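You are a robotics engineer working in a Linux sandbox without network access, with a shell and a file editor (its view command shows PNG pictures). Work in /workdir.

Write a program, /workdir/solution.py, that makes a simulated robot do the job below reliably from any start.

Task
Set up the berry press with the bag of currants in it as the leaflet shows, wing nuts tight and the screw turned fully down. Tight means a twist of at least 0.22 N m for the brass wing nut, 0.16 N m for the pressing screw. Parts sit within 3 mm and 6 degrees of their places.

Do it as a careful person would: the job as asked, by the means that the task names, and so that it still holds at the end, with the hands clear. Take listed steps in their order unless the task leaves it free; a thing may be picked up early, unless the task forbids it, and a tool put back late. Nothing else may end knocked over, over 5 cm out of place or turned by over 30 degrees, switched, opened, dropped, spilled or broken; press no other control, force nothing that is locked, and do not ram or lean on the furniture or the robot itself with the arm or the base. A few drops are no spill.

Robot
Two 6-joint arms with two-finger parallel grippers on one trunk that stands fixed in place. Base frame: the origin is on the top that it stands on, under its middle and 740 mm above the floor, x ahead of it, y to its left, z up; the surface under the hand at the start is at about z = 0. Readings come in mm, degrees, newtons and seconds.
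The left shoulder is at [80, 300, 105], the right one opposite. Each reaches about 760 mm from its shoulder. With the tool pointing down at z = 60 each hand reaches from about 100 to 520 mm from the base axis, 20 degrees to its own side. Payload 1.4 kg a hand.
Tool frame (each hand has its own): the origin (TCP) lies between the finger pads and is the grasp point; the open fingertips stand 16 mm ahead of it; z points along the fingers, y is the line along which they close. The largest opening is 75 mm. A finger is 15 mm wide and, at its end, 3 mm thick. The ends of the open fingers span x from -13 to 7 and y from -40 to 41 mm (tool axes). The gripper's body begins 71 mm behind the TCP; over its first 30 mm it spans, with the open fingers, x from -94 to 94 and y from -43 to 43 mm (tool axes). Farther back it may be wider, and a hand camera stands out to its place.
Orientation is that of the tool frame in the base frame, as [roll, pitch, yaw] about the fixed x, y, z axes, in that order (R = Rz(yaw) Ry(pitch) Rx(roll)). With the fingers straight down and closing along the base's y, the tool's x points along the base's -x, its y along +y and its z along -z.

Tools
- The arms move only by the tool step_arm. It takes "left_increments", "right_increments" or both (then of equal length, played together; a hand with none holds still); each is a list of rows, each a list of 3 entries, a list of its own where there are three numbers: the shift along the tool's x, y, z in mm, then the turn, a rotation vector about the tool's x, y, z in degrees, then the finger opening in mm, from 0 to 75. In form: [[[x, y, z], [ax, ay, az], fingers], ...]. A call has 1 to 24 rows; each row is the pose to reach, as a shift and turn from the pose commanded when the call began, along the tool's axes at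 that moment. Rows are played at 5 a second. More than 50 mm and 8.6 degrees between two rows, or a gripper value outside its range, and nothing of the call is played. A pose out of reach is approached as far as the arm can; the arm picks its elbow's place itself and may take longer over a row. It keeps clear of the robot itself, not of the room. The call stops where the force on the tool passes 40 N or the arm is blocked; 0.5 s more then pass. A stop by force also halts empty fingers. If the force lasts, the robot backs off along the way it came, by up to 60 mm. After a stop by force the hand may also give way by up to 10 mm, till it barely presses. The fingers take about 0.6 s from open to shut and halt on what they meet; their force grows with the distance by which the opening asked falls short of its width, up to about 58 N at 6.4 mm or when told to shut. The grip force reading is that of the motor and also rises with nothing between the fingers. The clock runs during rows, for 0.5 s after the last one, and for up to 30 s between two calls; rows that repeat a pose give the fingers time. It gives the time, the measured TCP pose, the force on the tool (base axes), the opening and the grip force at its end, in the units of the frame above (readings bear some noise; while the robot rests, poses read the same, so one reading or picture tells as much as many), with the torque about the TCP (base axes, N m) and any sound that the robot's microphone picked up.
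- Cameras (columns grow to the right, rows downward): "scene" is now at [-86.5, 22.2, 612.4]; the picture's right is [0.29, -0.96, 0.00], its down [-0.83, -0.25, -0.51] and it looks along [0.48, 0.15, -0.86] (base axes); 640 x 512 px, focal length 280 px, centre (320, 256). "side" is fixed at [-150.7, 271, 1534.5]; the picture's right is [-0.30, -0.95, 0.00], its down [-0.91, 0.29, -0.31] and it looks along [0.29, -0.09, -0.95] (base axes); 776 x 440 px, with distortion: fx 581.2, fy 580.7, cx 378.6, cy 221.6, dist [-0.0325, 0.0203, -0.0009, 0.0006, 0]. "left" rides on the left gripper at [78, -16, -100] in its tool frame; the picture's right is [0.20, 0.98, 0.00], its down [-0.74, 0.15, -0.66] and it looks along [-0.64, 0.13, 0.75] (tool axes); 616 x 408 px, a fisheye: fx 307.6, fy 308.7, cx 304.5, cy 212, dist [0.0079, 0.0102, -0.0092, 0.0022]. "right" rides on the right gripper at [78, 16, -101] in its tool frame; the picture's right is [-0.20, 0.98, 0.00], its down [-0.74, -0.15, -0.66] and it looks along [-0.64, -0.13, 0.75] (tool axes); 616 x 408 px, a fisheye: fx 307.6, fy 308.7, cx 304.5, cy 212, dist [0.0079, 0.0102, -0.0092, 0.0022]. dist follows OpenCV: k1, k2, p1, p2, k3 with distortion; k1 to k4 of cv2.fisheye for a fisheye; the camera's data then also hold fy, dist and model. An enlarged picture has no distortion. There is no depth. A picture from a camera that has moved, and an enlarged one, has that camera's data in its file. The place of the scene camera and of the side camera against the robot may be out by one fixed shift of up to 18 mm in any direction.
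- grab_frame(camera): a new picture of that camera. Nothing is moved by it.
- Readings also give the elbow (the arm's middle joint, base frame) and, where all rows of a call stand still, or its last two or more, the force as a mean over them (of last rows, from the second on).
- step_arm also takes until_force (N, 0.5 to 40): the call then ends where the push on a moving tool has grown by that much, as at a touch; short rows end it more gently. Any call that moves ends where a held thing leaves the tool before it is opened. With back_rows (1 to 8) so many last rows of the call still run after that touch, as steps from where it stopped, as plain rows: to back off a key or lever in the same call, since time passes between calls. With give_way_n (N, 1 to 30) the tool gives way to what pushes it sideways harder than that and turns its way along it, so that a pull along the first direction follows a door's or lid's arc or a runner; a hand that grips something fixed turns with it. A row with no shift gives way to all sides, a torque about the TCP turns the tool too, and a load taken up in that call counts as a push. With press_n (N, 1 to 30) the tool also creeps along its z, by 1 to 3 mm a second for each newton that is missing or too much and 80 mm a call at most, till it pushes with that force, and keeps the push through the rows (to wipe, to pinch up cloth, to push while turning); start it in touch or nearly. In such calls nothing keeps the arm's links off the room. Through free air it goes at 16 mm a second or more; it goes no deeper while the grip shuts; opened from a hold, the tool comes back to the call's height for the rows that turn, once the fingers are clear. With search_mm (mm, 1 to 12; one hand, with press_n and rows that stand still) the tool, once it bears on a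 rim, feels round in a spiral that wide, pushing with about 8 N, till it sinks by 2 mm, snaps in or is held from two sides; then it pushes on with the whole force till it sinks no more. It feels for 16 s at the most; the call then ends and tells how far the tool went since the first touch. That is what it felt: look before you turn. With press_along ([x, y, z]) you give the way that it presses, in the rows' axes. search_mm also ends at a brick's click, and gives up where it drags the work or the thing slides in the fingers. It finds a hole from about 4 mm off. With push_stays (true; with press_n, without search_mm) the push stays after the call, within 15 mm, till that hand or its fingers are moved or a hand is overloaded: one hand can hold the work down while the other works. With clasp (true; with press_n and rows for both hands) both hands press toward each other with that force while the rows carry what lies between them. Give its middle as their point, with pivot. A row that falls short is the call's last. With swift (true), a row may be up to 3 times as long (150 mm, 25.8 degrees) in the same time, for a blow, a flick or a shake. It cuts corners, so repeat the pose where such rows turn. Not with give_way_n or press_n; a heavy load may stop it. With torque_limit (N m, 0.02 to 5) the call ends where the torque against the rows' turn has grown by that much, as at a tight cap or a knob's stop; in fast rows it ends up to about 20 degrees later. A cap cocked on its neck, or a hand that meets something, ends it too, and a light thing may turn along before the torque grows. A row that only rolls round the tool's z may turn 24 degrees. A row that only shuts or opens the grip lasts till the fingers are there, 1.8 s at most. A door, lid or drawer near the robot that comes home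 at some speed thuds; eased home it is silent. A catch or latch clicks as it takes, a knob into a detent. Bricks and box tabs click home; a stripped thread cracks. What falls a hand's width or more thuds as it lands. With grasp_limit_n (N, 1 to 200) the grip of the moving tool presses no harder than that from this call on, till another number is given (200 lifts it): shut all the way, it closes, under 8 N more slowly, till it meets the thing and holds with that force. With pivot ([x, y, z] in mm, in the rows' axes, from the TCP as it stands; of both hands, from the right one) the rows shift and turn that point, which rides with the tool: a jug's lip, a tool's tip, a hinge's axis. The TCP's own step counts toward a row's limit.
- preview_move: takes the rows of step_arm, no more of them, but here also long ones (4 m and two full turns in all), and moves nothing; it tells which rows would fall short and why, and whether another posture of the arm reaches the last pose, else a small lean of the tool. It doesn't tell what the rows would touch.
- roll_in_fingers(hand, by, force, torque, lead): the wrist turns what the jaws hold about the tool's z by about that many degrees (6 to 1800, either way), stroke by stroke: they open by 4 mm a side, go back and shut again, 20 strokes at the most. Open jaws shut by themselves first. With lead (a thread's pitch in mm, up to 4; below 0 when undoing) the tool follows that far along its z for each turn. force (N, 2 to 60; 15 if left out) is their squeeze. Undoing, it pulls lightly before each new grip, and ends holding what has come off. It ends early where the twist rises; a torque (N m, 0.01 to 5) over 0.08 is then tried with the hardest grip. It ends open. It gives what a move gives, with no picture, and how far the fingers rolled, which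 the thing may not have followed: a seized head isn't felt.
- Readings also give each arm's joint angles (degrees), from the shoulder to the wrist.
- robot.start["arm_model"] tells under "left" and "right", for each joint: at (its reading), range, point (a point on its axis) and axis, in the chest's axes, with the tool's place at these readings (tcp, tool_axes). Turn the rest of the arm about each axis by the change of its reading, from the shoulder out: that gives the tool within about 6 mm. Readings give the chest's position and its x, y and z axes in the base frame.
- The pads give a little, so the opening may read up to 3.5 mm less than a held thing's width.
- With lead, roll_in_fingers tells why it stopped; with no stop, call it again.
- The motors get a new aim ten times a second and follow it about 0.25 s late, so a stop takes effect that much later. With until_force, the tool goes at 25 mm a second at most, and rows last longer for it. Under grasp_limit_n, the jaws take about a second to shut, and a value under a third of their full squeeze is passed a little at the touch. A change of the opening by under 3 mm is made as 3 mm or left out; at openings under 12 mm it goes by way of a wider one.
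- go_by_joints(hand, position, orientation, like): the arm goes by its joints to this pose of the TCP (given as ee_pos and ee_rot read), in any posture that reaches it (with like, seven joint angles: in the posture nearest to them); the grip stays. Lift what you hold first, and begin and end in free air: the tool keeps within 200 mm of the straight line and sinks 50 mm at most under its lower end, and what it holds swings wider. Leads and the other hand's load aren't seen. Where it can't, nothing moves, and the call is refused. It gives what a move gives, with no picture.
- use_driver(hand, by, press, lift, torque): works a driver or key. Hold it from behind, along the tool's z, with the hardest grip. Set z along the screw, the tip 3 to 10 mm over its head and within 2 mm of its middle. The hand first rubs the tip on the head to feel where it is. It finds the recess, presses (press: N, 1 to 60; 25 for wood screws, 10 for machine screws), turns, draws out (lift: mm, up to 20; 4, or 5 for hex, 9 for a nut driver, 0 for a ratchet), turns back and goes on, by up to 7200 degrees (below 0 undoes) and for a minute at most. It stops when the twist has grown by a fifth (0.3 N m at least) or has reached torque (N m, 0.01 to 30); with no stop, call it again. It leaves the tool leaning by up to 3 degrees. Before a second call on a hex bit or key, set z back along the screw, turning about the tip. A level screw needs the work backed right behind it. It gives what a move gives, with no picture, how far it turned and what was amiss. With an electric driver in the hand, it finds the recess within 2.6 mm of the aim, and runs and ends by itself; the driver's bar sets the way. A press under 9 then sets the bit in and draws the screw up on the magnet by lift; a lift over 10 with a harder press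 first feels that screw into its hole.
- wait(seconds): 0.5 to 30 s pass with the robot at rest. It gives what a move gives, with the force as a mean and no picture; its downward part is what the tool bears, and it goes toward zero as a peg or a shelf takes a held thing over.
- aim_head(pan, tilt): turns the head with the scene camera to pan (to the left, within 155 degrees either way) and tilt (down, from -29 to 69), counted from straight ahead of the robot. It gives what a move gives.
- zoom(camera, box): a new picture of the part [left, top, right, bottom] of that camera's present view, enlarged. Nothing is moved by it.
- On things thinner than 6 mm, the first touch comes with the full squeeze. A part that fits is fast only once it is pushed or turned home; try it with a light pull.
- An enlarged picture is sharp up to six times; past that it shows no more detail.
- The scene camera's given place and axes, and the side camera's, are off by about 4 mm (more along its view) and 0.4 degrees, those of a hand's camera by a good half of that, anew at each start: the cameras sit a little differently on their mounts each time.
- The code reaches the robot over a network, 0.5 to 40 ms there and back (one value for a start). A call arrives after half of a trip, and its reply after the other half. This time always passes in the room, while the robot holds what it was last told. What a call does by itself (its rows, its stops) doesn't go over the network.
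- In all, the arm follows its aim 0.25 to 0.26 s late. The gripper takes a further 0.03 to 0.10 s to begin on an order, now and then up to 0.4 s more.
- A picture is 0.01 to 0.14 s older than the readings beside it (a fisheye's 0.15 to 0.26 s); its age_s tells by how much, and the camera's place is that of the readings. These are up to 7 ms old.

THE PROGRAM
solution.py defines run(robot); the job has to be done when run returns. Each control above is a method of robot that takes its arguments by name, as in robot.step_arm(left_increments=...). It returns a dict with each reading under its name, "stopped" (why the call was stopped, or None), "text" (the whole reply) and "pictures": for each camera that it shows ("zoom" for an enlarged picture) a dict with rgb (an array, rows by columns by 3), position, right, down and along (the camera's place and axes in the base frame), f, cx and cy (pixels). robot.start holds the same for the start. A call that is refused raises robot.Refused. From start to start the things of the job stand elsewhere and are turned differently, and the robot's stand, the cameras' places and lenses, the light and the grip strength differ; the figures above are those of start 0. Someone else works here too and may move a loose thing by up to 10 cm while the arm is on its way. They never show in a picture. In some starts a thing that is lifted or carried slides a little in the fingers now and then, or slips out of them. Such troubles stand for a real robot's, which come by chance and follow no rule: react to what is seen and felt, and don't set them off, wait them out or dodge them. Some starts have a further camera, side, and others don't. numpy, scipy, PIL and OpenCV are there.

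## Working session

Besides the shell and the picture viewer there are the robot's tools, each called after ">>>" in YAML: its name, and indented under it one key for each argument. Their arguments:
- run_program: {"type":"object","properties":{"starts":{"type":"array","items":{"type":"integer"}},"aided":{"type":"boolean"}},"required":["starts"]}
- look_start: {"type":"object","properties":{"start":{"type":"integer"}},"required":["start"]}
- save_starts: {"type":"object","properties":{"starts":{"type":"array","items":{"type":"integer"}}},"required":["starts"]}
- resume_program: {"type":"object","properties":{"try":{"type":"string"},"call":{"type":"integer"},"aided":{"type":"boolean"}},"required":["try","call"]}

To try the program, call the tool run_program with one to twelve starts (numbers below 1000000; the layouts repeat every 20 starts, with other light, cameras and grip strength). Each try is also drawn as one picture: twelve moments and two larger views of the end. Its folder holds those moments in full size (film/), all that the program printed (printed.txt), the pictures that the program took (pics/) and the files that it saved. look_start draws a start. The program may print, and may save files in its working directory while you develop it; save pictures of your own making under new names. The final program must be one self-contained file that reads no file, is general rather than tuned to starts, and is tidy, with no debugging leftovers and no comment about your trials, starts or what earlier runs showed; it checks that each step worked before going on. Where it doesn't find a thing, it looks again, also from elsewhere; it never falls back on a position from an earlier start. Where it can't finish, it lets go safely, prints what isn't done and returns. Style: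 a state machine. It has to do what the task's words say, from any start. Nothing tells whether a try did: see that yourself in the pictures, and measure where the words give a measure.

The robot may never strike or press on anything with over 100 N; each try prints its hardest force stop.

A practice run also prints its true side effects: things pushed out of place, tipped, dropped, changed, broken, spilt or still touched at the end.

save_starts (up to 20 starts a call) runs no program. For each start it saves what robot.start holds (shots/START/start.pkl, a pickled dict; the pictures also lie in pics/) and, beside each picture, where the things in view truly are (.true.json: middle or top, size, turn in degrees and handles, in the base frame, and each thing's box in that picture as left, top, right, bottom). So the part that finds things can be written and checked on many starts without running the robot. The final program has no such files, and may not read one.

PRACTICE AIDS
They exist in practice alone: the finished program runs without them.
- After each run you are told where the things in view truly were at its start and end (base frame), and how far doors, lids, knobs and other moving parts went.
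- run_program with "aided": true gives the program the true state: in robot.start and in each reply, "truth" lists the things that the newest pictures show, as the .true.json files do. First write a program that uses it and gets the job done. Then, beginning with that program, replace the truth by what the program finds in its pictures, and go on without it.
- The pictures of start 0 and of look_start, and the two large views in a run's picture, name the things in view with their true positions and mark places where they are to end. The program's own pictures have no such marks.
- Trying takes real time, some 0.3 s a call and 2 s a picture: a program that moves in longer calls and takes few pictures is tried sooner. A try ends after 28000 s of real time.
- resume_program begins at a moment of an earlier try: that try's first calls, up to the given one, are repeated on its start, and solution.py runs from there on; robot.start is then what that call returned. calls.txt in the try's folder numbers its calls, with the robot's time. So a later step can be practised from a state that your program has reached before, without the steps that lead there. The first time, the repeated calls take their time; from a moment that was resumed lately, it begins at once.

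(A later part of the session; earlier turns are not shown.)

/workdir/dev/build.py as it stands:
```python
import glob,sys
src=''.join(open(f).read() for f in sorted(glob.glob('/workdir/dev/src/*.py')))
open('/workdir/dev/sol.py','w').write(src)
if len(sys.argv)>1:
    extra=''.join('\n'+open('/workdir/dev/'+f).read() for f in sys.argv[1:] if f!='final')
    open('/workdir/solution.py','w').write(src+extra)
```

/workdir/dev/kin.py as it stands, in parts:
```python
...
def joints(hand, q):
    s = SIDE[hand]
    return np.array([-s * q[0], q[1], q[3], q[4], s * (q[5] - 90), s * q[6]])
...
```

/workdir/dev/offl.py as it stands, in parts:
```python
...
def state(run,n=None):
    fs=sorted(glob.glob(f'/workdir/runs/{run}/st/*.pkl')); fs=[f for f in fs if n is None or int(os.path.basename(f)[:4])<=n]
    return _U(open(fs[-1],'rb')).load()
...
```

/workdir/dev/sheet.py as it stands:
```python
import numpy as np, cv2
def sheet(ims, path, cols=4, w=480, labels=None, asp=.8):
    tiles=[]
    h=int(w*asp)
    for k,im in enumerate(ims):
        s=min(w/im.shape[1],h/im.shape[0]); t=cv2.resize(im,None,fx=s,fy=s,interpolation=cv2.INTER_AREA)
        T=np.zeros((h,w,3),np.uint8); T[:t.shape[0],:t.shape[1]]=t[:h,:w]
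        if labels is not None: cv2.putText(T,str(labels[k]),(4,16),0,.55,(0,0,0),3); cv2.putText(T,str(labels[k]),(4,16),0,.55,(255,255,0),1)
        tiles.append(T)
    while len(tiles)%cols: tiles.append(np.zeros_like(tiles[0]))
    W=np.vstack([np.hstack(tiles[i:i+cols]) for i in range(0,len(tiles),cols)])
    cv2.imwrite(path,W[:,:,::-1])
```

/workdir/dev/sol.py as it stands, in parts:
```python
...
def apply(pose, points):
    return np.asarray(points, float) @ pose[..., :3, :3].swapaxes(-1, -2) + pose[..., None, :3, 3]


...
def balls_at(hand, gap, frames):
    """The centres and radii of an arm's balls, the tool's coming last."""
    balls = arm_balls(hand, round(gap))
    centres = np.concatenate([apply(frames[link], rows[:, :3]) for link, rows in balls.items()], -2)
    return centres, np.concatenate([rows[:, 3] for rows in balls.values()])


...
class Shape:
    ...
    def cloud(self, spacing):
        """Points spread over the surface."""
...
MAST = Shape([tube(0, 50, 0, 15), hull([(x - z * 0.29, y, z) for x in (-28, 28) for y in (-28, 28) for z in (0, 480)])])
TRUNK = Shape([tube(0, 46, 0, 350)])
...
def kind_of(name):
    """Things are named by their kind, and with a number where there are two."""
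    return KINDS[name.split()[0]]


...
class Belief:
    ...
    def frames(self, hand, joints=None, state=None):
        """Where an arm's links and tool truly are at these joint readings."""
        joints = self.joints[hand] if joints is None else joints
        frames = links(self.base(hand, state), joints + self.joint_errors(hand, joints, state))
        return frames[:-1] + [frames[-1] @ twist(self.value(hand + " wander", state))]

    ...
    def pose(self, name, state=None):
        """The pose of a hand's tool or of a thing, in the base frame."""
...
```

```bash
cd /workdir/dev && sed -n 1,380p src/i_job.py
```

```text
# ---------------------------------------------------------------------------------- the job

SLIP = np.array([1.5, 0.2, 1.5, 0.5, 3, 0.5])
SETTLING = np.array([1.5, 1.5, 2, 1, 1, 1])
PLACE_SHIFT, PLACE_TURN, LUG_MISS = 2.4, 4.5, 1.7
STRAY, HINDRANCE, MOST_SWIVEL, LEAST_JOINT_ROOM = 6, 16, 16, 4
NUT_TWIST, SCREW_TWIST = 0.36, 0.3
MOST_ATTEMPTS, MOST_TROUBLES, MOST_CORRECTIONS = 45, 14, 2
WRISTS = ((0, 0), (40, 70), (-40, 70), (-40, -70), (40, -70))
SET_DOWN = (Stop(25),)
CORRECTION = (Stop(1), Stop(0.8, 0.9, guided=False))


class Job:
    """The state machine. Each state is a method that returns the next one."""

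    def __init__(self, robot):
        self.belief = Belief()
        self.rig = Rig(robot, self.belief)
        self.eyes = Eyes(self.rig)
        self.done = {}
        self.attempts, self.troubles, self.corrections = Counter(), Counter(), Counter()
        self.name = self.move = self.way = self.hand = self.turning = self.origin = None
        self.held_gap = self.held_pose = None
        self.banned = []

    @property
    def step(self):
        return next((step for step in STEPS if step.title not in self.done), None)

    @property
    def kind(self):
        return self.name.split()[0]

    @property
    def title(self):
        return self.step.title if self.step else "end"

    def run(self):
        state = self.begin
        while state:
            if state in (self.plan, self.hunt):
                self.attempts[self.title] += 1
                if self.attempts[self.title] > MOST_ATTEMPTS:
                    state = self.give_up
            try:
                state = state()
            except (Trouble, self.rig.robot.Refused, np.linalg.LinAlgError) as trouble:
                state = self.react(state, trouble)

    def react(self, state, trouble):
        print(f"{self.title}: {trouble}")
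        self.troubles[self.title] += 1
        if state == self.finish:
            return self.report
        if state == self.give_up or self.step is None:
            return self.finish
        if self.troubles[self.title] > MOST_TROUBLES:
            return self.give_up
        return self.recover if "press" in self.belief.places else self.survey

    # ---- finding things

    def begin(self):
        for hand in SIDE:
            self.rig.travel(hand, [self.belief.joints[hand] - (0, 30, 0, 0, 0, 0), park_joints(hand)], [ROW_SHIFT] * 2)
        return self.survey

    def survey(self):
        self.eyes.survey()
        if "press" not in self.belief.places or not self.eyes.glance("press"):
            raise Trouble("the press is not to be seen")
        return self.calibrate

    def calibrate(self):
        """Learn each arm's errors by looking at the press in different postures."""
        for hand, wrist in itertools.product(SIDE, WRISTS):
            if picture := self.look_from(hand, self.belief.middle("press"), 270, wrist):
                self.eyes.measure(picture, "press")
        return self.sweep

    def lookouts(self):
        """Where each hand looks for missing things, and from how far: behind the press, then all over its side."""
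        press = self.belief.pose("press")[:3, 3] * (1, 1, 0)
        for hand in reversed(SIDE):
            yield hand, press + np.multiply(BEHIND_PRESS, (1, SIDE[hand], 0)), 250
            yield from ((hand, np.array([x, y * SIDE[hand], 0]), 330) for x, y in SWEEP)

    def sweep(self):
        """Make sure with the hands' cameras of what the head has seen poorly, and look for what it has not found."""
        for name in sorted(self.eyes.doubtful & self.belief.places.keys()):
            self.confirm(name, False)
        for hand, point, distance in self.lookouts():
            if self.belief.missing and (picture := self.look_from(hand, point, distance)):
                self.eyes.take_stock(picture, point)
                self.eyes.identify_missing([self.eyes.top_view(picture, point, 170)])
        return self.plan

    def hunt(self):
        """The part is not where it was thought to be. It may have fallen into its place, or gone with the holder."""
        if self.belief.places[self.name].parent == "holder":
            self.name = "holder"
        over_seat = norm((inv(self.step.seat) @ self.belief.relative(self.name, "press"))[:2, 3]) < 40
        self.belief.forget(self.name)
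        return self.audit if over_seat and self.seek_seated() else self.search

    def search(self):
        """Look for the missing part: from several sides where it was last seen, then farther and farther off."""
        centre = self.belief.last_seen.get(self.name, self.belief.middle("press")) * (1, 1, 0)
        near, far = hands_near(centre)
        lookouts = [(near, centre, 330), ("scene", centre), (near, centre, 330, WRISTS[1]),
                    (near, centre, 330, WRISTS[3]), (far, centre, 330)]
        lookouts += sorted([*self.lookouts(), *(("scene", np.array([x, y, 0])) for x, y in TILES)],
                           key=lambda lookout: norm(lookout[1] - centre))
        for camera, point, *stance in lookouts:
            if camera == "scene":
                self.park()
            picture = self.look_from(camera, point, *stance) if stance else self.rig.close_up(point + (0, 0, 20), 250)
            if picture:
                self.eyes.take_stock(picture, point)
                if self.name in self.belief.places or self.eyes.discover(self.name, picture, point):
                    self.eyes.identify_missing([self.eyes.top_view(picture, point, 180)])
                    if self.confirm(self.name, self.belief.places[self.name].parent == "table" and self.name in PARTS):
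                        return self.audit
        self.belief.last_seen[self.name] = centre
        raise Trouble(f"the {self.kind} is not to be seen")

    def confirm(self, name, fallen, retry=True):
        """Look closely, from two sides, at a thing that seems to be found. Says if it is there; else forgets it.

        It may lie otherwise than it seemed from afar, so it is then sought once more in the last close picture.
        """
        doubt, seen = LEANING if fallen else on_top(2, 3) * (self.belief.places[name].parent == "table"), []
        hands, wrists = hands_near(self.belief.middle(name)), (WRISTS[2], WRISTS[4], WRISTS[0])
        for distance, hand, wrist in itertools.product((250, 190, 330), hands, wrists):
            if sum(seen) == 2 or len(seen) == 3:
                break
            if picture := self.look_from(hand, self.belief.middle(name), distance, wrist):
                self.eyes.follow(picture, name, None, doubt / 3 if any(seen) else doubt)
                self.eyes.mistaken(picture, name, fallen)
                there = self.eyes.credit(picture, name, self.eyes.match(picture, name)[0]) > GOOD_MATCH
                if there or self.eyes.in_view(picture, name) > 0.45:
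                    seen.append(there)
        stable = Surroundings(self.belief, name).support(self.belief.pose(name), 8)
        if stable and sum(seen) >= np.clip(len(seen), 1, 2):
            return True
        self.belief.forget(name)
        found = retry and picture and self.eyes.discover(name, picture, self.belief.last_seen[name] * (1, 1, 0))
        return found and self.confirm(name, name in PARTS, False)

    def audit(self):
        """The part is found. See if it is in its place, and if the basket has kept its own."""
        if self.nearly_seated(self.name) and not self.step.travel:
            self.done[self.title] = self.name
        titles = [title for title, name in self.done.items() if name.startswith(("half", "pin"))]
        picture = titles and self.overlook(self.belief.middle("press"))
        for title in sorted(titles, key=self.done.get):
            if not self.watch(picture, self.done[title]) and "front pin" not in self.done:
                self.name = self.done.pop(title)
                return self.hunt
        return self.plan

    def look_from(self, hand, point, distance, wrist=WRISTS[0]):
        """A picture of a point from above, between a hand's open fingers. None if the hand can't get there."""
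        joints = viewpoint(self.belief, hand, point, distance, wrist)
        if joints is None:
            return None
        self.take_hand(hand)
        self.rig.go(hand, joints, above_all=True)
        if self.rig.asked_gap[hand] < WIDE_OPEN:
            self.rig.grip(hand, WIDE_OPEN)
        return self.rig.picture(hand)

    def overlook(self, point):
        """A picture from above of a point of the press."""
        point = (*point[:2], max(point[2] + 20, 120))
        picture = self.look_from(self.hand, point, 230) or self.look_from(other_hand(self.hand), point, 230)
        return picture or self.rig.picture(self.hand)

    def seek_seated(self):
        """Look from above for the part in its place. Says if it is there."""
        picture = self.overlook((self.anchor() @ self.step.seat)[:3, 3])
        self.eyes.measure(picture, "press")
        yaws = np.arange(0, 180, 30) if kind_of(self.name).period == 180 else [0]
        heights = np.arange(PIN_SHAFT // 4 * 4 * (self.kind == "pin"), -self.step.travel - 2, -4)
        offsets = list((shift(z=heights)[:, None] @ turn(Z, yaws)).reshape(-1, 4, 4))
        if self.kind in ("bag", "disc"):
            offsets += [kind_of(self.name).lying(turn(Z, way) @ turn(X, tilt) @ turn(Z, -way))
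                        for way in range(0, 360, 45) for tilt in (9, 18, 27)]
        return self.find_seated(picture, np.array(offsets), FAIR_MATCH)

    def take_hand(self, hand):
        """Work with this hand from now on, the other being out of the way."""
        self.rig.park(other_hand(hand))
        self.hand = hand

    def park(self):
        for hand in SIDE:
            self.rig.park(hand)

    # ---- choosing a move

    def misfit(self, title):
        """The motion, in the press's axes, from a step's nearest seat to where its part is."""
        seats = next(step.seats for step in STEPS if step.title == title)
        pose = self.belief.relative(self.done[title], "press")
        return pose @ inv(seats[abs(wrap(yaw_of(seats) - yaw_of(pose))).argmin()])

    def anchor(self, guided=True):
        """The axes in which the present step's seat is given: the press's, moved along with the guides."""
        pivot = shift(*self.step.seat[:3, 3])
        errors = [untwist(inv(pivot) @ self.misfit(guide) @ pivot) for guide in self.step.guides if guided]
        error = twist(np.mean(errors or [np.zeros(6)], 0) * self.step.shares)
        return self.belief.pose("press") @ pivot @ error @ inv(pivot)

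    def target(self, stop):
        """The pose of the part at a stop of its way."""
        base = self.anchor(stop.guided or self.step.title == "right half") if self.move.final else HERE
        return base @ stop.offset @ self.move.seat

    def nearly_seated(self, name):
        """Whether a part is so near the present step's seat that it only has to be set right."""
        step, pose = self.step, inv(self.step.seat) @ self.belief.relative(name, "press")
        return (name.startswith(step.kind) and -step.travel - 6 < pose[2, 3] < step.way[1].up
                and norm(pose[:2, 3]) < (30 if step.kind == "half" else 9)
                and tilt_of(pose) < (2.5 if step.kind in ("grid", "half") else 15)
                and (step.kind != "half" or abs(yaw_of(pose)) < 45))

    def plan(self):
        self.review()
        step = self.step
        if step is None:
            return self.finish
        names = [name for name in PARTS if name.startswith(step.kind) and name not in self.done.values()]
        known = [name for name in names if name in self.belief.places]
        if not known:
            self.name = "holder" if "holder" in self.belief.missing else names[0]
            return self.search
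        seated = [name for name in known if self.nearly_seated(name)]
        if seated and step.travel:
            self.name = seated[0]
            return self.prepare_nut if step.kind == "nut" else self.prepare_screw
        self.way = CORRECTION if seated else step.way
        seats = self.anchor() @ step.seats
        if seated:
            turned = abs(wrap(yaw_of(seats) - yaw_of(self.belief.pose(seated[0]))))
            seats = seats[turned <= max(turned.min(), 20)]
        offsets = self.anchor() @ np.array([stop.offset for stop in self.way]) @ inv(self.anchor())
        for slack in (0,) if seated else (0, 4, 8)[:3 - self.troubles[step.title] % 3]:
            moves = {name: plan_move(self.belief, name, offsets @ seats[:, None], bool(seated), self.banned, slack)
                     for name in seated or known}
            if any(moves.values()):
                break
        else:
            if seated and self.corrections[step.title]:
                self.done[step.title] = seated[0]
                return self.plan
            self.name = known[self.attempts[step.title] % len(known)]
            return self.shove
        self.name = min(filter(moves.get, moves), key=lambda name: moves[name].cost)
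        self.move = moves[self.name]
        if self.move.final:
            self.move.seat = inv(self.way[-1].offset) @ inv(self.anchor()) @ self.move.seat
        else:
            self.way = SET_DOWN
        place = self.belief.places[self.name]
        place.remainder = place.remainder @ self.move.symmetry
        self.take_hand(self.move.hand)
        return self.approach

    def shove(self):
        """No hand can take the part as it lies. Push it to where there is more room."""
        loose = self.belief.places[self.name].parent == "table"
        found = loose and plan_shove(self.belief, self.name, self.attempts[self.title])
        if not found:
            raise Trouble(f"no hand can take the {self.kind} to its place")
        hand, tools = found
        self.take_hand(hand)
        self.rig.asked_gap[hand] = 0
        self.rig.go(hand, self.belief.joints_for(hand, tools[0]))
        if self.look_at_pick(1):
            self.rig.glide(hand, tools[2], 40)
            self.rig.line(hand, self.rig.readings_for(hand, tools[3:]), 25, until_force=HINDRANCE)
            pushed = (self.belief.pose(hand) - tools[2])[:3, 3] * (1, 1, 0)
            self.rig.line(hand, shift(*-12 * pushed / (norm(pushed) + 1)) @ shift(z=[0, 45]) @ self.rig.read[hand], 40)
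            self.belief.put(self.name, "table", shift(*pushed) @ self.belief.pose(self.name), LEANING)
        return self.hunt

    # ---- picking up

    def grasping(self, distance=0):
        return back_off(self.belief.pose(self.name) @ self.move.grasp.tool, distance, self.move.grasp.rise)

    def look_at_pick(self, doubt=0, picture=None):
        """Measure the part that is about to be taken, and what it stands in. Says if it was seen."""
        picture = picture or self.rig.picture(self.hand)
        parent = self.belief.places[self.name].parent
        if parent != "table":
            seen = self.eyes.measure(picture, parent, on_top(doubt, doubt) * (parent == "holder"))
            return self.eyes.measure(picture, self.name) or (seen and parent == "press")
        return self.eyes.follow(picture, self.name, on_top(doubt, doubt), LEANING)

    def approach(self):
        self.rig.asked_gap[self.hand] = self.move.grasp.opening
        self.rig.go(self.hand, self.belief.joints_for(self.hand, self.grasping(HOVER)))
        picture = self.rig.picture(self.hand)
        if not self.look_at_pick(3, picture):
            return self.hunt
        if self.belief.places[self.name].parent == "table" and self.eyes.mistaken(picture, self.name):
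            raise Trouble(f"the {self.kind} is turned otherwise than it seemed")
        return self.grasp

    def grasp(self):
        hand, grasp = self.hand, self.move.grasp
        self.rig.glide(hand, self.grasping(18), 40)
        if not self.look_at_pick(0.5):
            return self.hunt
        for _ in range(4):
            self.rig.glide(hand, self.grasping(), 30)
            self.look_at_pick()
            miss = norm(self.grasping()[:3, 3] - self.belief.pose(hand)[:3, 3])
            if miss < 1.5 or norm(self.rig.force(hand)) > HINDRANCE:
                break
        if miss > STRAY:
            raise Trouble(f"the {hand} hand does not get to the {self.kind}")
        gap = self.rig.grip(hand, 0, 3, grasp_limit_n=kind_of(self.name).squeeze)
        if not (self.gripping() if grasp.rough else grasp.width - 4.5 < gap < grasp.width + 3.5):
            raise Trouble(f"the fingers shut to {gap:.0f} mm, not on the {self.kind}")
        self.belief.hand_on(self.name, hand, inv(grasp.tool), (1, 0, 1, 0, 1, grasp.round), (0.5, 0.3, 0.5, 1, 1, 1),
                            inv(grasp.tool) @ grasp.frame)
        self.origin = self.belief.pose(hand)
        if self.way is CORRECTION:
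            self.look(SLIP)
            return self.fit
        self.rig.nudge(hand, (0, 0, self.move.lift), 50)
        self.look(SLIP)
        return self.carry

    # ---- putting down

    def gripping(self):
        return self.rig.gap[self.hand] > min(self.move.grasp.width - 4, 5)

    def watch(self, picture, name):
        """Measure a part that has been put in its place. The basket is light, and a touch may swing it."""
        most = on_top(4, 4) if name.startswith(("half", "pin")) else on_top(1, 1)
        return self.eyes.follow(picture, name, on_top(0.3, 0.2), most)

    def look(self, doubt):
        """Measure the held part in the fingers, and what it goes to."""
        if not self.gripping():
            raise Trouble(f"the {self.kind} has slipped out of the fingers")
        picture = self.rig.picture(self.hand)
        if self.move.final and norm(self.belief.relative(self.name, "press")[:2, 3]) < 130:
            self.eyes.measure(picture, "press")
            for guide in self.step.guides:
                self.watch(picture, self.done[guide])
        return self.eyes.follow(picture, self.name, doubt, 4 * SLIP)

    def placing(self, stop, deeper=0):
        return shift(z=-deeper) @ self.target(stop) @ self.belief.relative(self.hand, self.name)

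    def miss(self, stop):
        """How far the foot of the part is from a stop: sideways, and its highest point upward."""
        kind = kind_of(self.name)
        foot = kind.shape.corners[kind.shape.corners[:, 2] < 1]
        misses = apply(self.belief.pose(self.name), foot) - apply(self.target(stop), foot)
        return norm(misses[:, :2]).max() if kind.period else norm(misses[:, :2].mean(0)), misses[:, 2].mean()

    def hindered(self):
        """Whether the held part has run into something, which pushes on the tool, parts the fingers or swivels it."""
        swivel = tilt_of(inv(self.held_pose) @ self.belief.relative(self.name, self.hand))
        return (norm(self.rig.force(self.hand)) > HINDRANCE or self.rig.gap[self.hand] > self.held_gap + 1.5
                or swivel > MOST_SWIVEL)

    def steer(self, stop):
        """Bring the held part to a stop, looking and correcting. Says if it got there."""
        for attempt in range(10):
```

```bash
cd /workdir/dev && sed -n 380,760p src/i_job.py
```

```text
        for attempt in range(10):
            self.rig.glide(self.hand, self.placing(stop), 30, stop.hop)
            if not self.look(SLIP / 4):
                return False
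            sideways, upward = self.miss(stop)
            if max(sideways, abs(upward) / 2) < stop.tolerance * (1 + 0.08 * attempt):
                return True
            if self.hindered() or attempt and sideways > 1.5 * STRAY:
                break
        return stop is self.way[-1] and sideways < STRAY and upward < 2.5

    def push(self, stop):
        """Lower the held part to a stop, along whatever guides it. Says if it got there."""
        for deeper in (0, 2.5, 5):
            if self.miss(stop)[1] > min(deeper, 2.5) - stop.beyond:
                aim = self.rig.readings_for(self.hand, self.placing(stop, stop.beyond + deeper))
                self.rig.line(self.hand, aim, stop.speed, until_force=stop.force)
                self.look(SLIP / 3)
        if self.miss(stop)[1] > 2.5 and self.troubles[self.title] % 2:
            self.rig.feel(self.hand)
            self.look(SLIP)
        sideways, upward = self.miss(stop)
        return sideways < STRAY and upward <= 2.5

    def held_grasp(self):
        """The grasp as it has turned out."""
        grasp = self.move.grasp
        return replace(grasp, frame=self.belief.relative(self.hand, self.name) @ inv(grasp.tool) @ grasp.frame)

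    def turn_seat(self):
        """Take that turn of the seat which best suits the arm as the part now lies in the fingers."""
        tracks = self.anchor() @ np.array([stop.offset for stop in self.way]) @ self.step.seats[:, None]
        costs = stances(self.belief, self.hand, tracks, [self.held_grasp()], Room(self.belief, self.hand))[:, 0]
        if np.isfinite(costs).any():
            self.move.seat = self.step.seats[costs.argmin()]

    def carry(self):
        postures = self.belief.joints_for(self.hand, np.array([self.placing(stop) for stop in self.way]))
        if self.move.final and joint_room(postures).min() < LEAST_JOINT_ROOM:
            self.turn_seat()
        self.rig.go(self.hand, self.belief.joints_for(self.hand, self.placing(self.way[0])))
        seen = self.look(SLIP)
        if not self.move.final:
            return self.set_down
        if not seen:
            raise Trouble(f"the {self.kind} is not to be seen in the fingers")
        return self.fit

    def lower(self):
        """Lower the held part on to the table, or as near to it as the hand gets."""
        height = kind_of(self.name).bottom(self.belief.pose(self.name))
        self.rig.nudge(self.hand, (0, 0, -height), 25, until_force=HINDRANCE)

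    def set_down(self):
        self.lower()
        self.look(SLIP / 3)
        return self.release

    def fit(self):
        if self.way is not CORRECTION and self.lug_gap() > 2 * LUG_MISS:
            return self.set_aside
        self.held_gap, self.held_pose, trail = self.rig.gap[self.hand], self.belief.relative(self.name, self.hand), []
        for stop in self.way[1:]:
            trail.append(self.rig.read[self.hand])
            if not (self.steer(stop) if stop.tolerance else self.push(stop)):
                self.rig.line(self.hand, [self.rig.read[self.hand], *trail[::-1]], 40)
                raise Trouble(f"the {self.kind} does not go into its place")
        return self.release

    def release(self):
        hand, grasp = self.hand, self.move.grasp
        self.rig.relax(hand)
        self.rig.grip(hand, grasp.opening)
        self.belief.hand_on(self.name, "press" if self.move.final else "table", self.move.seat, ON_TOP, SETTLING)
        self.rig.glide(hand, back_off(self.belief.pose(hand), HOVER, grasp.rise))
        if self.move.final:
            return self.check
        usual = abs(tilt_of(self.move.seat) - tilt_of(kind_of(self.name).rests[0])) < 5
        return self.plan if usual and self.look_at_pick() else self.hunt

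    # ---- checking

    def astray(self, step, name):
        """How far a part is from its place, as a share of what is put up with. On a thread it can only be too high."""
        kind = kind_of(name)
        pose = inv(step.seat) @ self.belief.relative(name, "press")
        if step.travel:
            return (pose[2, 3] + step.travel) / PLACE_SHIFT
        turned = wrap(yaw_of(pose), kind.period) if kind.period else 0
        middle = kind.shape.centre * (1 if step.kind == "half" else (0, 0, 1))
        shifted = (apply(pose, [middle])[0] - middle) * (1, 1, 0.7)
        return max(norm(shifted) / PLACE_SHIFT, np.hypot(turned, tilt_of(pose)) / PLACE_TURN)

    def lugs(self):
        """For both halves, how far the lugs that still have to be pinned are from their places."""
        sides = (1,) if "front pin" in self.done else (1, -1)
        lugs = np.array([(side * LUG_SPACING, 0, HALF_SEAT + TOP_LUG) for side in sides])
        return np.array([apply(self.misfit(title), lugs) - lugs for title in BASKET])[..., :2]

    def lug_gap(self):
        return norm(np.subtract(*self.lugs())).max() if self.step and self.step.kind == "pin" else 0

    def review(self):
        """Take up again a step whose part is not quite in its place, while it can still be got at."""
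        count = len(self.done)
        if any(step.title not in self.done for step in STEPS[:count]):
            return
        last = STEPS[count - 1]
        steps = [step for step in STEPS[:count]
                 if step is last or step.kind == "pin" or step.kind == "half" and last.title == "back pin"]
        faults = [step.title for step in steps if not step.travel and self.astray(step, self.done[step.title]) > 1]
        if self.lug_gap() > LUG_MISS:
            faults = [BASKET[k] for k in np.argsort(-norm(self.lugs()).max(1))] + faults
        for title in faults:
            if self.corrections[title] < MOST_CORRECTIONS:
                self.corrections[title] += 1
                del self.done[title]
                return

    def inspect(self, picture):
        """Measure the press, the basket and the present part. Says if that was seen."""
        self.eyes.measure(picture, "press")
        for name in sorted(self.done.values()):
            if name.startswith(("half", "pin")):
                self.watch(picture, name)
        return self.eyes.follow(picture, self.name, None, (2, 2, 8, 3, 3, 3))

    def check(self):
        """See that the part has come to rest in its place, and that those before it have kept theirs."""
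        seen = self.inspect(self.rig.picture(self.hand))
        if self.kind == "pin":
            seen = self.inspect(self.overlook(self.belief.middle("press"))) or seen
        if not seen:
            return self.hunt
        if not self.step.travel:
            self.done[self.title] = self.name
        return self.plan

    # ---- turning the nuts

    def height_left(self):
        return self.belief.relative(self.name, "press")[2, 3] - self.step.seat[2, 3] + self.step.travel

    def turned(self, degrees, pitch, doubt):
        """Note that the threaded part has been turned clockwise."""
        place = self.belief.places[self.name]
        place.remainder = place.remainder @ shift(z=-pitch * degrees / 360) @ turn(Z, -degrees)
        self.belief.loosen(self.name, (0.03, 0.03, 0.05 + pitch / 20, 0.05, 0.05, doubt))

    def find_seated(self, picture, offsets, least=GOOD_MATCH):
        """Look for the part in its place, at these offsets from its seat. Says if it is there."""
        poses = inv(self.belief.pose("press")) @ self.anchor() @ self.step.seat @ offsets
        sigmas = (0.5, 0.5, 1.5, 0.8, 0.8) if self.step.travel else (2.5, 2.5, 2, 3, 3)
        turning = 12 if kind_of(self.name).period else 0
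        return self.eyes.choose(picture, self.name, "press", poses, (*sigmas, turning), least)

    def look_at_thread(self, afresh=False):
        picture = self.rig.picture(self.hand)
        self.eyes.measure(picture, "press")
        if afresh or not self.eyes.follow(picture, self.name, None, (0.5, 0.5, 2, 0.5, 0.5, 25)):
            yaws = yaw_of(self.belief.relative(self.name, "press")) + np.arange(0, 180, 30)
            if not self.find_seated(picture, shift(z=self.height_left() - self.step.travel) @ turn(Z, yaws)):
                raise Trouble(f"the {self.kind} is not to be seen on its thread")

    def around(self, bearings, up=0):
        """The readings for the turning tool at bearings about the threaded part."""
        centre = shift(*self.belief.pose(self.name)[:3, 3])
        return self.rig.readings_for(self.hand, self.turning.tools(centre @ shift(z=up), bearings))

    def bearing(self):
        return self.turning.bearing(self.belief.pose(self.name), self.belief.pose(self.hand))

    def resistance(self):
        """The torque about the threaded part's axis that the tool meets in turning clockwise."""
        lever = (self.belief.pose(self.hand)[:3, 3] - self.belief.pose(self.name)[:3, 3]) / 1000
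        return self.rig.reply[self.hand + "_moment"][2] + np.cross(lever, self.rig.force(self.hand))[2]

    def enter(self, bearing, gap):
        """Bring the turning tool down beside the threaded part."""
        self.take_hand(self.turning.hand)
        self.rig.grip(self.hand, gap, grasp_limit_n=10)
        self.rig.go(self.hand, solve(shoulder(self.hand), self.around(bearing, ENTRY_HEIGHT)))
        self.look_at_thread(afresh=True)
        self.rig.line(self.hand, self.around(bearing), 40)
        self.rig.settle(self.hand)
        self.look_at_thread()

    def leave(self):
        """Let go of the threaded part, and count it as done if it is down."""
        self.rig.nudge(self.hand, (0, 0, ENTRY_HEIGHT), 40)
        self.look_at_thread()
        if self.height_left() > 2.5:
            raise Trouble(f"the {self.kind} is stuck {self.height_left():.0f} mm above its seat")
        if self.kind == "screw":
            self.inspect(self.overlook(self.belief.middle("press")))
        self.done[self.title] = self.name
        return self.plan

    def prepare_nut(self):
        self.turning = plan_strokes(self.belief, self.name, self.height_left())
        self.enter(self.turning.entry, NUT_OPENING)
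        return self.wind

    def swing(self, end, stride, sink=0, **options):
        start = self.bearing()
        shares = np.r_[np.linspace(0, 1, int(abs(end - start) / stride) + 2)[1:], 1]
        return self.rig.play(self.hand, self.around(start + shares * (end - start), -sink * shares), **options)

    def wind(self):
        """One stroke: take the nut by its hub or across its wings, and swing round it."""
        hand, turning = self.hand, self.turning
        if len(turning.drags) > MOST_STROKES:
            raise Trouble("the nut turns without getting tight")
        bearings = np.arange(turning.first, turning.last, -2)
        skews = abs(wrap(bearings - yaw_of(self.belief.pose(self.name)), 180))
        start = bearings[np.argmax((skews < 18) | (skews > 82))]
        self.swing(start, 7.5)
        self.rig.settle(hand)
        self.rig.grip(hand, 0, grasp_limit_n=60)
        start, stride = self.bearing(), 2.5 if self.height_left() < 1.3 else 7.5
        stopped = self.swing(turning.last, stride, NUT_PITCH * (start - turning.last) / 360, torque_limit=0.2)
        tight = stopped and self.height_left() < 3 and self.tighten_nut()
        if not stopped:
            turning.drags.append(self.resistance())
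        self.turned(start - self.bearing(), NUT_PITCH, 5)
        self.rig.grip(hand, NUT_OPENING)
        if tight:
            self.swing(turning.entry, 7.5)
            return self.leave
        turning.drags += [0.1] * bool(stopped)
        self.look_at_thread()
        return self.wind

    def tighten_nut(self):
        """Twist on in small steps till the nut is tight. Says if it is."""
        needed = NUT_TWIST + self.turning.drag
        pivot = shift(*self.belief.pose(self.name)[:3, 3] - self.rig.offset(self.hand))
        for _ in range(14):
            if self.resistance() > needed or self.bearing() < self.turning.last - 3:
                break
            if self.rig.line(self.hand, pivot @ turn(Z, -1.5) @ inv(pivot) @ self.rig.aim[self.hand], 20):
                break
        tight = self.resistance() > needed
        self.rig.line(self.hand, self.rig.read[self.hand], 20)
        return tight

    # ---- turning the screw

    def bar(self):
        """The bearing of that end of the screw's bar which is pushed away from the robot."""
        return self.turning.entry + wrap(yaw_of(self.belief.pose(self.name)) - self.turning.entry, 180)

    def prepare_screw(self):
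        self.turning = plan_stirring(self.belief, self.name, self.height_left())
        self.enter(self.bar() + 55, 0)
        return self.stir

    def follow_bar(self):
        """Note how far the fingers have pushed the bar on."""
        ahead = wrap(yaw_of(self.belief.pose(self.name)) - self.bearing() + BAR_LEAD - 30, 180) + 30
        self.turned(max(ahead, 0), SCREW_PITCH, 4)

    def stir(self):
        """Push the screw's bar round with the shut fingers, till it holds them back."""
        turning, bearing = self.turning, self.bearing()
        for _ in range(3):
            if len(turning.drags) > MOST_STIRS:
                raise Trouble("the screw turns without getting tight")
            angles = np.linspace(0, 40 if self.height_left() < 2.5 else 60, 4)[1:]
            stopped = self.rig.play(self.hand, self.around(bearing - angles, -SCREW_PITCH * angles / 360))
            bearing -= angles[-1]
            self.follow_bar()
            if stopped or wrap(self.bearing() - bearing) > 28:
                return self.tighten_screw
            turning.drags.append(self.resistance())
        self.look_at_thread()
        return self.stir

    def tighten_screw(self):
        """Push the bar on, away from the robot, where the fingers can't ride up on it, till the screw is tight."""
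        hand = self.hand
        self.rig.line(hand, self.around(self.bearing() + 25), 40)
        self.look_at_thread()
        if abs(wrap(self.bar() + 45 - self.bearing())) > 90:
            self.rig.nudge(hand, (0, 0, ENTRY_HEIGHT), 40)
            self.enter(self.bar() + 45, 0)
        start, needed = self.bar(), SCREW_TWIST + self.turning.drag
        self.rig.line(hand, self.around(start + np.array([BAR_LEAD, 5])), 30)
        for _ in range(14):
            tangent = -turn(Z, self.bearing() - BAR_LEAD)[:3, 1]
            if self.resistance() > needed or wrap(start - self.bearing()) > 15 or self.rig.nudge(hand, 3.5 * tangent):
                break
        tight = self.resistance() > needed
        self.follow_bar()
        self.rig.line(hand, self.around(self.bearing() + 25), 40)
        if tight:
            return self.leave
        self.turning.drags += [self.turning.drag] * 5
        self.look_at_thread()
        return self.stir

    # ---- when something has gone wrong, and at the end

    def let_go(self):
        """Free the working hand of whatever it touches."""
        if self.hand and not self.rig.parked(self.hand):
            self.rig.relax(self.hand)
            self.rig.grip(self.hand, min(self.rig.gap[self.hand] + 20, WIDE_OPEN))
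            self.rig.nudge(self.hand, (0, 0, 15))

    def recover(self):
        hand = self.hand
        if hand and self.belief.held_by(hand):
            if not self.gripping():
                self.rig.pause(1)
                return self.hunt
            grasp = self.move.grasp
            if not self.look(SLIP):
                self.belief.put(self.name, hand, inv(grasp.tool), 2 * SLIP, inv(grasp.tool) @ grasp.frame)
                self.look(SLIP)
            if self.way is CORRECTION:
                return self.release
            self.rig.nudge(hand, (0, 0, 15))
            skew = norm(untwist(self.belief.relative(self.name, hand) @ grasp.tool)[3:])
            firm = self.move.final and grasp.rise and skew < 12 and abs(self.rig.gap[hand] - grasp.width) < 5
            return self.carry if firm and self.troubles[self.title] % 3 else self.set_aside
        self.let_go()
        if self.name in self.belief.places and self.name not in self.done.values():
            if self.move:
                self.banned.append((self.move.hand, self.move.grasp))
            self.park()
            if self.troubles[self.title] % 2 == 0 or not self.eyes.glance(self.name, on_top(3, 10)):
                return self.hunt
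        return self.plan

    def set_aside(self):
        """Put the held part down on the table, to take it afresh."""
        self.banned.append((self.hand, self.move.grasp))
        move = plan_rest(self.belief, self.name, self.hand, self.held_grasp(), self.origin)
        self.move, self.way = replace(move, grasp=self.move.grasp), SET_DOWN
        return self.carry

    def give_up(self):
        if self.hand and self.belief.held_by(self.hand) and self.gripping():
            self.set_aside()
            if self.carry() == self.set_down:
                self.set_down()
                self.release()
        return self.finish

    def finish(self):
        if self.hand and self.belief.held_by(self.hand):
            if self.gripping():
                self.lower()
            self.belief.forget(self.name)
        if self.step:
            self.let_go()
        self.park()
        return self.report

    def report(self):
        undone = [step.title for step in STEPS
                  if step.title not in self.done or self.astray(step, self.done[step.title]) > 3 / PLACE_SHIFT]
        print("Not done: " + ", ".join(undone) if undone else "The press is set up.")


def run(robot):
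    Job(robot).run()
```

```bash
cd /workdir/dev && W=200 ./lg 064_start122 652 666 | head -60; cat offl.py; grep -n "leant" -r ../runs/06*/calls.txt ../runs/05[6-9]*/calls.txt 2>/dev/null | head; grep -c "leant" ../runs/06*/printed.txt
```

```text
[652 922] >l 3r -0.0 0.0 0.0 g0 grasp_limit_n=60 @ 226.3 151.8 27.8 F -0.7 0.0 0.2 M 0.04 -0.03 0.04 gap 11.2 60.2 
[653 923] >l 4r 2.0 0.0 -24.9 g0 @ 227.5 151.1 51.5 F 0.6 0.4 -1.9 M 0.00 -0.05 -0.01 gap 11.2 59.3 
[654 923] see l nut 1 OK q0.62 v0.36 inn 4.0 -2.8 -0.6 1.5 1.2 3.5 | at 229.5 155.7 33.0
[654 923] == carry | right nut nut 1 wall 428
[655 927] >l 13r -54.7 -86.6 1.8 | 48.0 -31.0 -33.6 g0 @ 172.7 65.9 45.5 F -2.2 0.1 0.7 M 0.02 -0.04 0.02 gap 11.2 59.8 
[656 927] see l nut 1 OK q0.69 v0.34 inn -1.9 1.4 -0.7 -0.7 2.6 -2.2 | at 171.1 58.6 31.2
[656 927] == set_down | right nut nut 1 wall 435
[657 928] >l 6r 3.7 19.2 15.1 g0 until_force=16 @ 185.6 55.9 29.0 F -11.0 -0.8 8.9 M -0.25 -0.48 0.03 gap 11.2 60.3 the left forearm leant on something, up to 28 N
[658 928] see l nut 1 OK q0.67 v0.34 inn -2.9 2.0 -0.7 0.1 2.3 -1.8 | at 184.4 49.3 15.1
[658 928] == release | right nut nut 1 wall 440
[659 930] >l 4r -16.0 -7.2 -0.4 | 1.2 -3.4 4.2 g0 @ 189.0 53.1 31.5 F -2.0 -2.2 1.9 M -0.07 -0.14 0.03 gap 11.2 60.0 the left forearm leant on something, up to 23 N
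[660 931] >l 1r 0.0 0.0 0.0 g24 @ 188.4 52.8 31.9 F -2.1 0.0 -0.1 M -0.14 -0.16 0.00 gap 24.1 0.1 
[661 932] >l 5r -3.7 -0.6 -39.7 | 0.2 -0.5 1.3 g24 @ 189.4 55.7 35.4 F -0.4 -1.5 0.3 M -0.03 -0.05 0.01 gap 24.1 0.0 STOP 3 (left hand): the arm was blocked; the commanded pose is now the measured one
[661 932] !! Trouble the left arm was stopped: STOP 3 (left hand): the arm was blocked; the commanded pose is now the measured one
[661 932] == recover | right nut nut 1 wall 445
[662 933] >l 1r 0.0 -0.0 0.0 g44 @ 188.8 55.5 35.1 F -3.3 0.7 -0.2 M -0.04 -0.03 0.02 gap 44.2 0.1 the left forearm leant on something, up to 8 N
[663 934] >l 4r -4.1 -11.7 -8.5 g44 @ 188.4 55.7 50.2 F 0.3 -0.3 -1.2 M -0.05 -0.04 -0.05 gap 44.2 0.1 the left forearm leant on something, up to 9 N
[664 940] >l 24r -6.4 184.1 -595.8 | -75.2 -75.9 -31.8 g44 @ 359.8 621.6 246.8 F -2.1 -3.8 -3.3 M 0.06 -0.04 0.04 gap 44.2 0.0 
[665 944] >l 15r 146.2 433.8 -362.6 | -72.4 7.9 -43.5 g44 @ -218.7 691.5 179.4 F -0.4 0.4 1.8 M 0.02 -0.01 -0.01 gap 44.2 0.0 
[665 944] == hunt | right nut nut 1 wall 454
[665 944] == search | right nut nut 1 wall 454
[666 949] >l 24r 497.0 -68.0 -442.3 | 81.6 1.8 131.3 g44 @ 220.5 188.9 199.9 F 1.0 -0.9 1.8 M 0.01 -0.03 -0.03 gap 44.2 0.0 
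from sol import *
import sol,pickle,time,json,glob
from sheet import sheet
np.set_printoptions(precision=2,suppress=True,linewidth=170)
def truth(s):
    th={}
    for f in glob.glob(f'/workdir/shots/{s%20}/pics/*.true.json'):
        for t in json.load(open(f))['things']: th[(t['name'],tuple(t['centre']))]=t
    out={}
    for t in th.values():
        n=t['name']; k=[k for k in('holder','grid','half','pin','bag','disc','yoke','nut','screw','leaflet','basin') if k in n][0]
        c=t['centre']; T=shift(c[0],c[1])@turn(Z,t['yaw'])
        if k in('grid','yoke'): T=T@turn(Z,90)
        if k=='half': T=T@turn(Z,180)@shift(-26.5)
        if k=='pin': T=T@shift(z=6)
        if k=='screw': T=T@KINDS['screw'].rests[0]@shift(z=-43) if t['tilt']>45 else T@shift(z=6)
        if k=='screw' and t['tilt']>45: T[2,3]=6.6
        if k=='leaflet': T=T@turn(Z,90)@shift(-96)
        if k in('half','pin','nut'): k+=' 2' if k+' 1' in out else ' 1'
        out[k]=T
    return out
class FakeRig:
    def __init__(s,b): s.belief=b; s.gap={h:75 for h in SIDE}
def mkpic(d):
    p=Picture.__new__(Picture); p.__dict__.update(d); p.camera='scene'; return p
def draw(eyes,pic,names=None,scale=1):
    b=eyes.belief; im=cv2.resize(pic.rgb,None,fx=scale,fy=scale,interpolation=cv2.INTER_CUBIC).copy()
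    for n in names or b.places:
        T=inv(b.eye(pic))@b.pose(n); f=Fit(pic,kind_of(n).shape,T,np.zeros((6,6)),eyes.cover(pic,[n]))
        for u,v in ((f.trace(T)[1]+.5)*scale-.5).round().astype(int): im[v,u]=(0,255,255)
    return im
def load(s):
    L=pickle.load(open(f'/workdir/runs/006_start{s}/log.pkl','rb'))[:-1]
    b=Belief(); b.joints=L[0][2]; return b,Eyes(FakeRig(b)),{t:mkpic(d) for t,d,_ in L}
STARTS=[0,1,2,3,4,6,7,8,10,13,15,17]
import os
class _U(pickle.Unpickler):
    def persistent_load(s,i): return None if i=='robot' else getattr(sol,i[2:])
def state(run,n=None):
    fs=sorted(glob.glob(f'/workdir/runs/{run}/st/*.pkl')); fs=[f for f in fs if n is None or int(os.path.basename(f)[:4])<=n]
    return _U(open(fs[-1],'rb')).load()
def picture(run,n):
    f=glob.glob(f'/workdir/runs/{run}/pics/{n:03d}_*.json')[0]; d=json.load(open(f)); d['rgb']=cv2.imread(f[:-4]+'png')[:,:,::-1].copy()
    c=f[:-5].split('_')[-1]; return Picture('scene' if c=='zoom' else c,d)
../runs/060_start139/printed.txt:0
../runs/060_start140/printed.txt:0
../runs/060_start141/printed.txt:0
../runs/060_start142/printed.txt:0
../runs/061_start121/printed.txt:0
../runs/062_start121/printed.txt:0
../runs/063_start119/printed.txt:0
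../runs/064_start122/printed.txt:0
```

```bash
cd /workdir/dev && export OMP_NUM_THREADS=1 && cat > t80.py <<'E'
from offl import *
j=state('064_start122',659); b=j.belief
print(b.joints['left'], b.pose('press')[:3,3])
for n in b.places: print(n,b.places[n].parent,b.pose(n)[:3,3])
fr=b.frames('left',b.joints['left'])
c,r=balls_at('left',11,fr)
for k in range(0,24): print(k,c[k],r[k])
for n in b.places:
    pts=apply(b.pose(n),kind_of(n).shape.cloud(3)); d=cKDTree(pts).query(c)[0]-r
    print(n,d.min().round(1),d.argmin())
for nm,S in(('mast',MAST),('trunk',TRUNK)):
    d=cKDTree(S.cloud(8)).query(c)[0]-r; print(nm,d.min(),d.argmin())
E
python3 t80.py; grep -n "MAST\|TRUNK" src/*.py | head; ls ../runs/064_start122/film; grep -n "^657\|^659\|^661" ../runs/064_start122/calls.txt | cut -c1-300
```

```text
[-33.54  -3.2  148.45   6.47 -48.7   18.31] [348.62 249.36   0.  ]
foot left table [ 60. 300.   0.]
foot right table [  60. -300.    0.]
leaflet table [623.87 250.41   0.  ]
press table [348.62 249.36   0.  ]
holder table [ 273.01 -111.99    0.  ]
pin 2 press [278.14 247.75  52.39]
half 1 press [349.91 249.79  35.8 ]
half 2 press [350.11 248.56  35.53]
bag press [349.45 248.7   44.78]
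disc press [349.52 248.63  98.48]
grid press [349.83 248.84  28.96]
screw table [ 228.47 -211.54    6.69]
pin 1 press [421.43 249.27  53.15]
yoke press [349.09 248.82 144.32]
nut 2 press [347.71 349.03 169.86]
nut 1 left [184.35  49.26  15.07]
0 [ 62.72 302.26  33.45] 48.0
1 [ 66.44 299.44  68.5 ] 50.0
2 [ 70.17 296.62 103.54] 52.0
3 [ 76.36 292.14 143.57] 44.0
4 [ 74.31 293.06 180.83] 44.666666666666664
5 [ 72.26 293.97 218.1 ] 45.333333333333336
6 [ 70.22 294.88 255.36] 46.0
7 [ 68.17 295.8  292.63] 46.666666666666664
8 [ 66.12 296.71 329.9 ] 47.333333333333336
9 [ 64.07 297.62 367.16] 48.0
10 [107.93 268.94 379.56] 44.0
11 [127.31 256.67 349.85] 43.666666666666664
12 [146.68 244.39 320.13] 43.333333333333336
13 [166.06 232.12 290.42] 43.0
14 [185.44 219.84 260.71] 42.666666666666664
15 [204.81 207.57 230.99] 42.333333333333336
16 [224.19 195.29 201.28] 42.0
17 [239.71 185.59 165.71] 42.0
18 [292.21 151.44 164.21] 38.0
19 [278.63 159.93 195.33] 38.0
20 [252.85 177.11 135.33] 34.0
21 [249.13 159.55 122.62] 34.0
22 [245.4  141.98 109.91] 34.0
23 [241.67 124.41  97.2 ] 34.0
foot left -14.5 0
foot right 262.1 90
leaflet 329.8 37
press 12.9 18
holder 113.0 92
pin 2 32.5 17
half 1 38.2 20
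half 2 28.1 20
bag 52.0 20
disc 42.0 20
grid 79.9 20
screw 257.4 92
pin 1 120.3 18
yoke 4.9 18
nut 2 138.6 17
nut 1 -0.8 89
mast 127.7742176555877 89
trunk 130.84159318212835 89
src/b_shapes.py:238:MAST = Shape([tube(0, 50, 0, 15), hull([(x - z * 0.29, y, z) for x in (-28, 28) for y in (-28, 28) for z in (0, 480)])])
src/b_shapes.py:239:TRUNK = Shape([tube(0, 46, 0, 350)])
src/d_belief.py:167:                                       for other in belief.places if other not in (name, *without)] + [MAST.cloud(8)]))
src/e_planner.py:149:        clouds = [MAST.cloud(8), TRUNK.cloud(8)]
src/e_planner.py:390:    clear = cKDTree(np.vstack(others + [MAST.cloud(8)])[:, :2]).query(spots)[0] > kind.shape.radius + 22
src/g_eyes.py:58:        bodies.append((MAST, eye))
00_0s.png
01_43s.png
02_99s.png
03_144s.png
04_207s.png
05_321s.png
06_441s.png
07_682s.png
08_807s.png
09_944s.png
10_1164s.png
11_1353s.png
657:657 928.5 s step_arm
659:659 930.0 s step_arm
661:661 931.9 s step_arm
```

```bash
cd /workdir/dev && cat t5.py; head -20 t5a.txt; cat ck.py; cat nr.py; grep -l "leant on" ../runs/05*/printed.txt ../runs/06*/printed.txt ../runs/0[3-6]*/log*.txt 2>/dev/null | head; ls ../runs/064_start122; cat lg
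```

```text
from offl import *
import sys
PR={0:(350,150),1:(300,-100),2:(350,250),3:(350,50),4:(350,200),5:(350,-50),6:(350,150),7:(350,-250),8:(350,250),9:(350,50),10:(350,-50),11:(300,0),12:(350,50),13:(350,-50),14:(350,50),15:(350,-150),16:(350,-50),17:(350,200),18:(350,200),19:(350,-50)}
def world(s):
    b=Belief(); b.joints={h:park_joints(h) for h in SIDE}
    for n,T in truth(s).items(): b.put(n,'table',T,np.zeros(6))
    b.put('press','table',shift(*PR[s]),np.zeros(6))
    for n in ('pin 1','pin 2','screw'):
        if n in b.places and 'holder' in b.places and tilt_of(b.pose(n))<10: b.put(n,'holder',b.relative(n,'holder'),np.zeros(6))
    return b
def job(b):
    j=Job.__new__(Job); j.belief=b; j.done={}; j.seats={}; j.attempts=Counter(); j.banned=[]; j.troubles=Counter(); j.corrections=Counter(); j.take_hand=lambda h:None; return j
def walk(s,only='all',b=None):
    b=b or world(s); j=job(b); t0=time.time(); out=[]
    for step in STEPS:
        k=step.kind; txt=''; n=next(n for n in PARTS if n.startswith(k) and n not in j.done.values())
        if not any(x.startswith(k) and x not in j.done.values() for x in b.places): out.append(n+' ?'); j.done[step.title]=n; j.seats[step.title]=step.seat; b.put(n,'press',step.seat,np.zeros(6)); continue
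        for it in range(4 if only=='all' or k in only else 0):
            try: j.plan()
            except Trouble: txt+='NONE'; break
            m=j.move; n=j.name; h=m.hand
            txt+=f"{h[0]}{m.grasp.lean}"+(f"w{m.grasp.width:.0f}z{m.grasp.frame[2,3]:.0f}" if k in('grid','screw') else '')+f"({m.cost:.1f})"
            if Room(b,h).route(b.joints_for(h,j.grasping(HOVER)),m.grasp.opening) is None: txt+='[NOPICK]'
            b.joints[h]=b.joints_for(h,shift(z=m.lift)@j.grasping())
            r=Room(b,h,[n]).route(b.joints_for(h,j.target(j.way[0])@m.grasp.tool),m.grasp.width,apply(inv(m.grasp.tool),kind_of(n).shape.cloud(7)))
            txt+='[NOWAY]' if r is None else ''
            b.joints[h]=park_joints(h)
            if m.final: break
            b.put(n,'table',m.seat,np.zeros(6)); txt+='>'
        b.put(n,'press',step.seat,np.zeros(6)); j.name=n
        if step.travel and txt:
            try:
                t=(plan_strokes if k=='nut' else plan_stirring)(b,n,step.travel); txt+=f"/{t.hand[0]}{t.first-t.last:.0f}"
                j.turning=t; j.hand=t.hand
                q=b.joints_for(t.hand,t.tools(shift(*b.pose(n)[:3,3])@shift(z=ENTRY_HEIGHT),t.entry))
                if joint_room(q)<2 or Room(b,t.hand).route(q,54*(k=='nut')) is None: txt+='[NOENTRY]'
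            except Trouble: txt+='/NOTURN'
        b.put(n,'press',step.seat@shift(z=-step.travel),np.zeros(6)); j.done[step.title]=n; j.seats[step.title]=step.seat
        if txt: out.append(k[:2]+':'+txt)
    print(s,' '.join(out),round(time.time()-t0),flush=True)
if __name__=='__main__':
  for s in map(int,sys.argv[2:]): walk(s,sys.argv[1])
18 gr:l8w28z7(3.5) ha:l24(4.4) ha:l24(1.3) pi:l32(1.4) pi:l48(3.4) ba:l24(0.9) di:l16(0.7) yo:r48(4.2) nu:l24(3.3)/l120 nu:r40(2.7)/l128 sc:l32w12z77(7.7)>l16w13z43(3.2)/l0 14
1 gr:l16w57z7(2.3) ha:l24(1.3) ha:r24(1.9) pi:r24(1.4) pi:r32(1.7) ba:r24(1.1) di:r16(0.8) yo:r24(2.7) nu:l24(2.3)/l120 nu:l48(3.3)/r120 sc:r0w13z43(8.8)>l40w13z43(5.2)/r0 17
# summary of troubles from logs
import sys,glob,re
for f in sorted(glob.glob(f'/workdir/runs/{sys.argv[1]}_start*/log.txt')):
    L=open(f).read().split('\n'); print(f.split('/')[-2], *[re.sub(r'\s+',' ',l)[:110] for l in L if 'Trouble' in l or 'Traceback' in l or re.search('== (hunt|shove|set_aside)',l)],sep='\n   ')
import sys,re
for l in open(f'/workdir/runs/{sys.argv[1]}/log.txt'):
    l=re.sub(r'\s+',' ',l)
    if re.search('== (approach|shove|set_aside|check)|Trouble|FOUND|Traceback|STOP|passed its',l): print(re.sub(r' wall \d+|\| (left|right) nut|cost \S+ ','',l)[:95])
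../runs/064_start122/log.txt
calls.txt
film
film.png
kp
log.txt
ov
pics
printed.txt
solution.py
st
#!/bin/bash
# lg run from to [grep -v pattern]
awk -v a=$2 -v b=$3 '{n=substr($1,2)+0} n>=a && n<=b' /workdir/runs/$1/log.txt | grep -vE "${4:-ZZZZ}" | sed 's/> step_arm />/; s/  */ /g; s/| -*0.0 -*0.0 -*0.0 g/g/; s/stopped in row/STOP/; s/the force on the tool changed by as much as was asked.*/force/; s/ | on [a-z]* [-0-9. ]*|/ |/' | cut -c1-${W:-200}
```

```bash
cd /workdir/dev && export OMP_NUM_THREADS=1 && cp -r src src_bak15 && ./cf && python3 build.py final && (timeout 550 python3 t5.py all 0 1 2 3 4 5 6 7 8 9 > a0.txt & timeout 550 python3 t5.py all 10 11 12 13 14 15 16 17 18 19 > a1.txt; wait); cat a0.txt a1.txt > before.txt; wc -l before.txt; grep -h "leant" ../runs/0[3-6]*/log.txt | sed 's/.*the \(left\|right\)/\1/' | cut -c1-60 | sort | uniq -c; grep -l leant ../runs/0[3-6]*/log.txt
```

```text
20 before.txt
      1 left forearm leant on something, up to 21 N
      1 left forearm leant on something, up to 23 N
      1 left forearm leant on something, up to 28 N
      1 left forearm leant on something, up to 8 N
      1 left forearm leant on something, up to 9 N
../runs/064_start122/log.txt
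```

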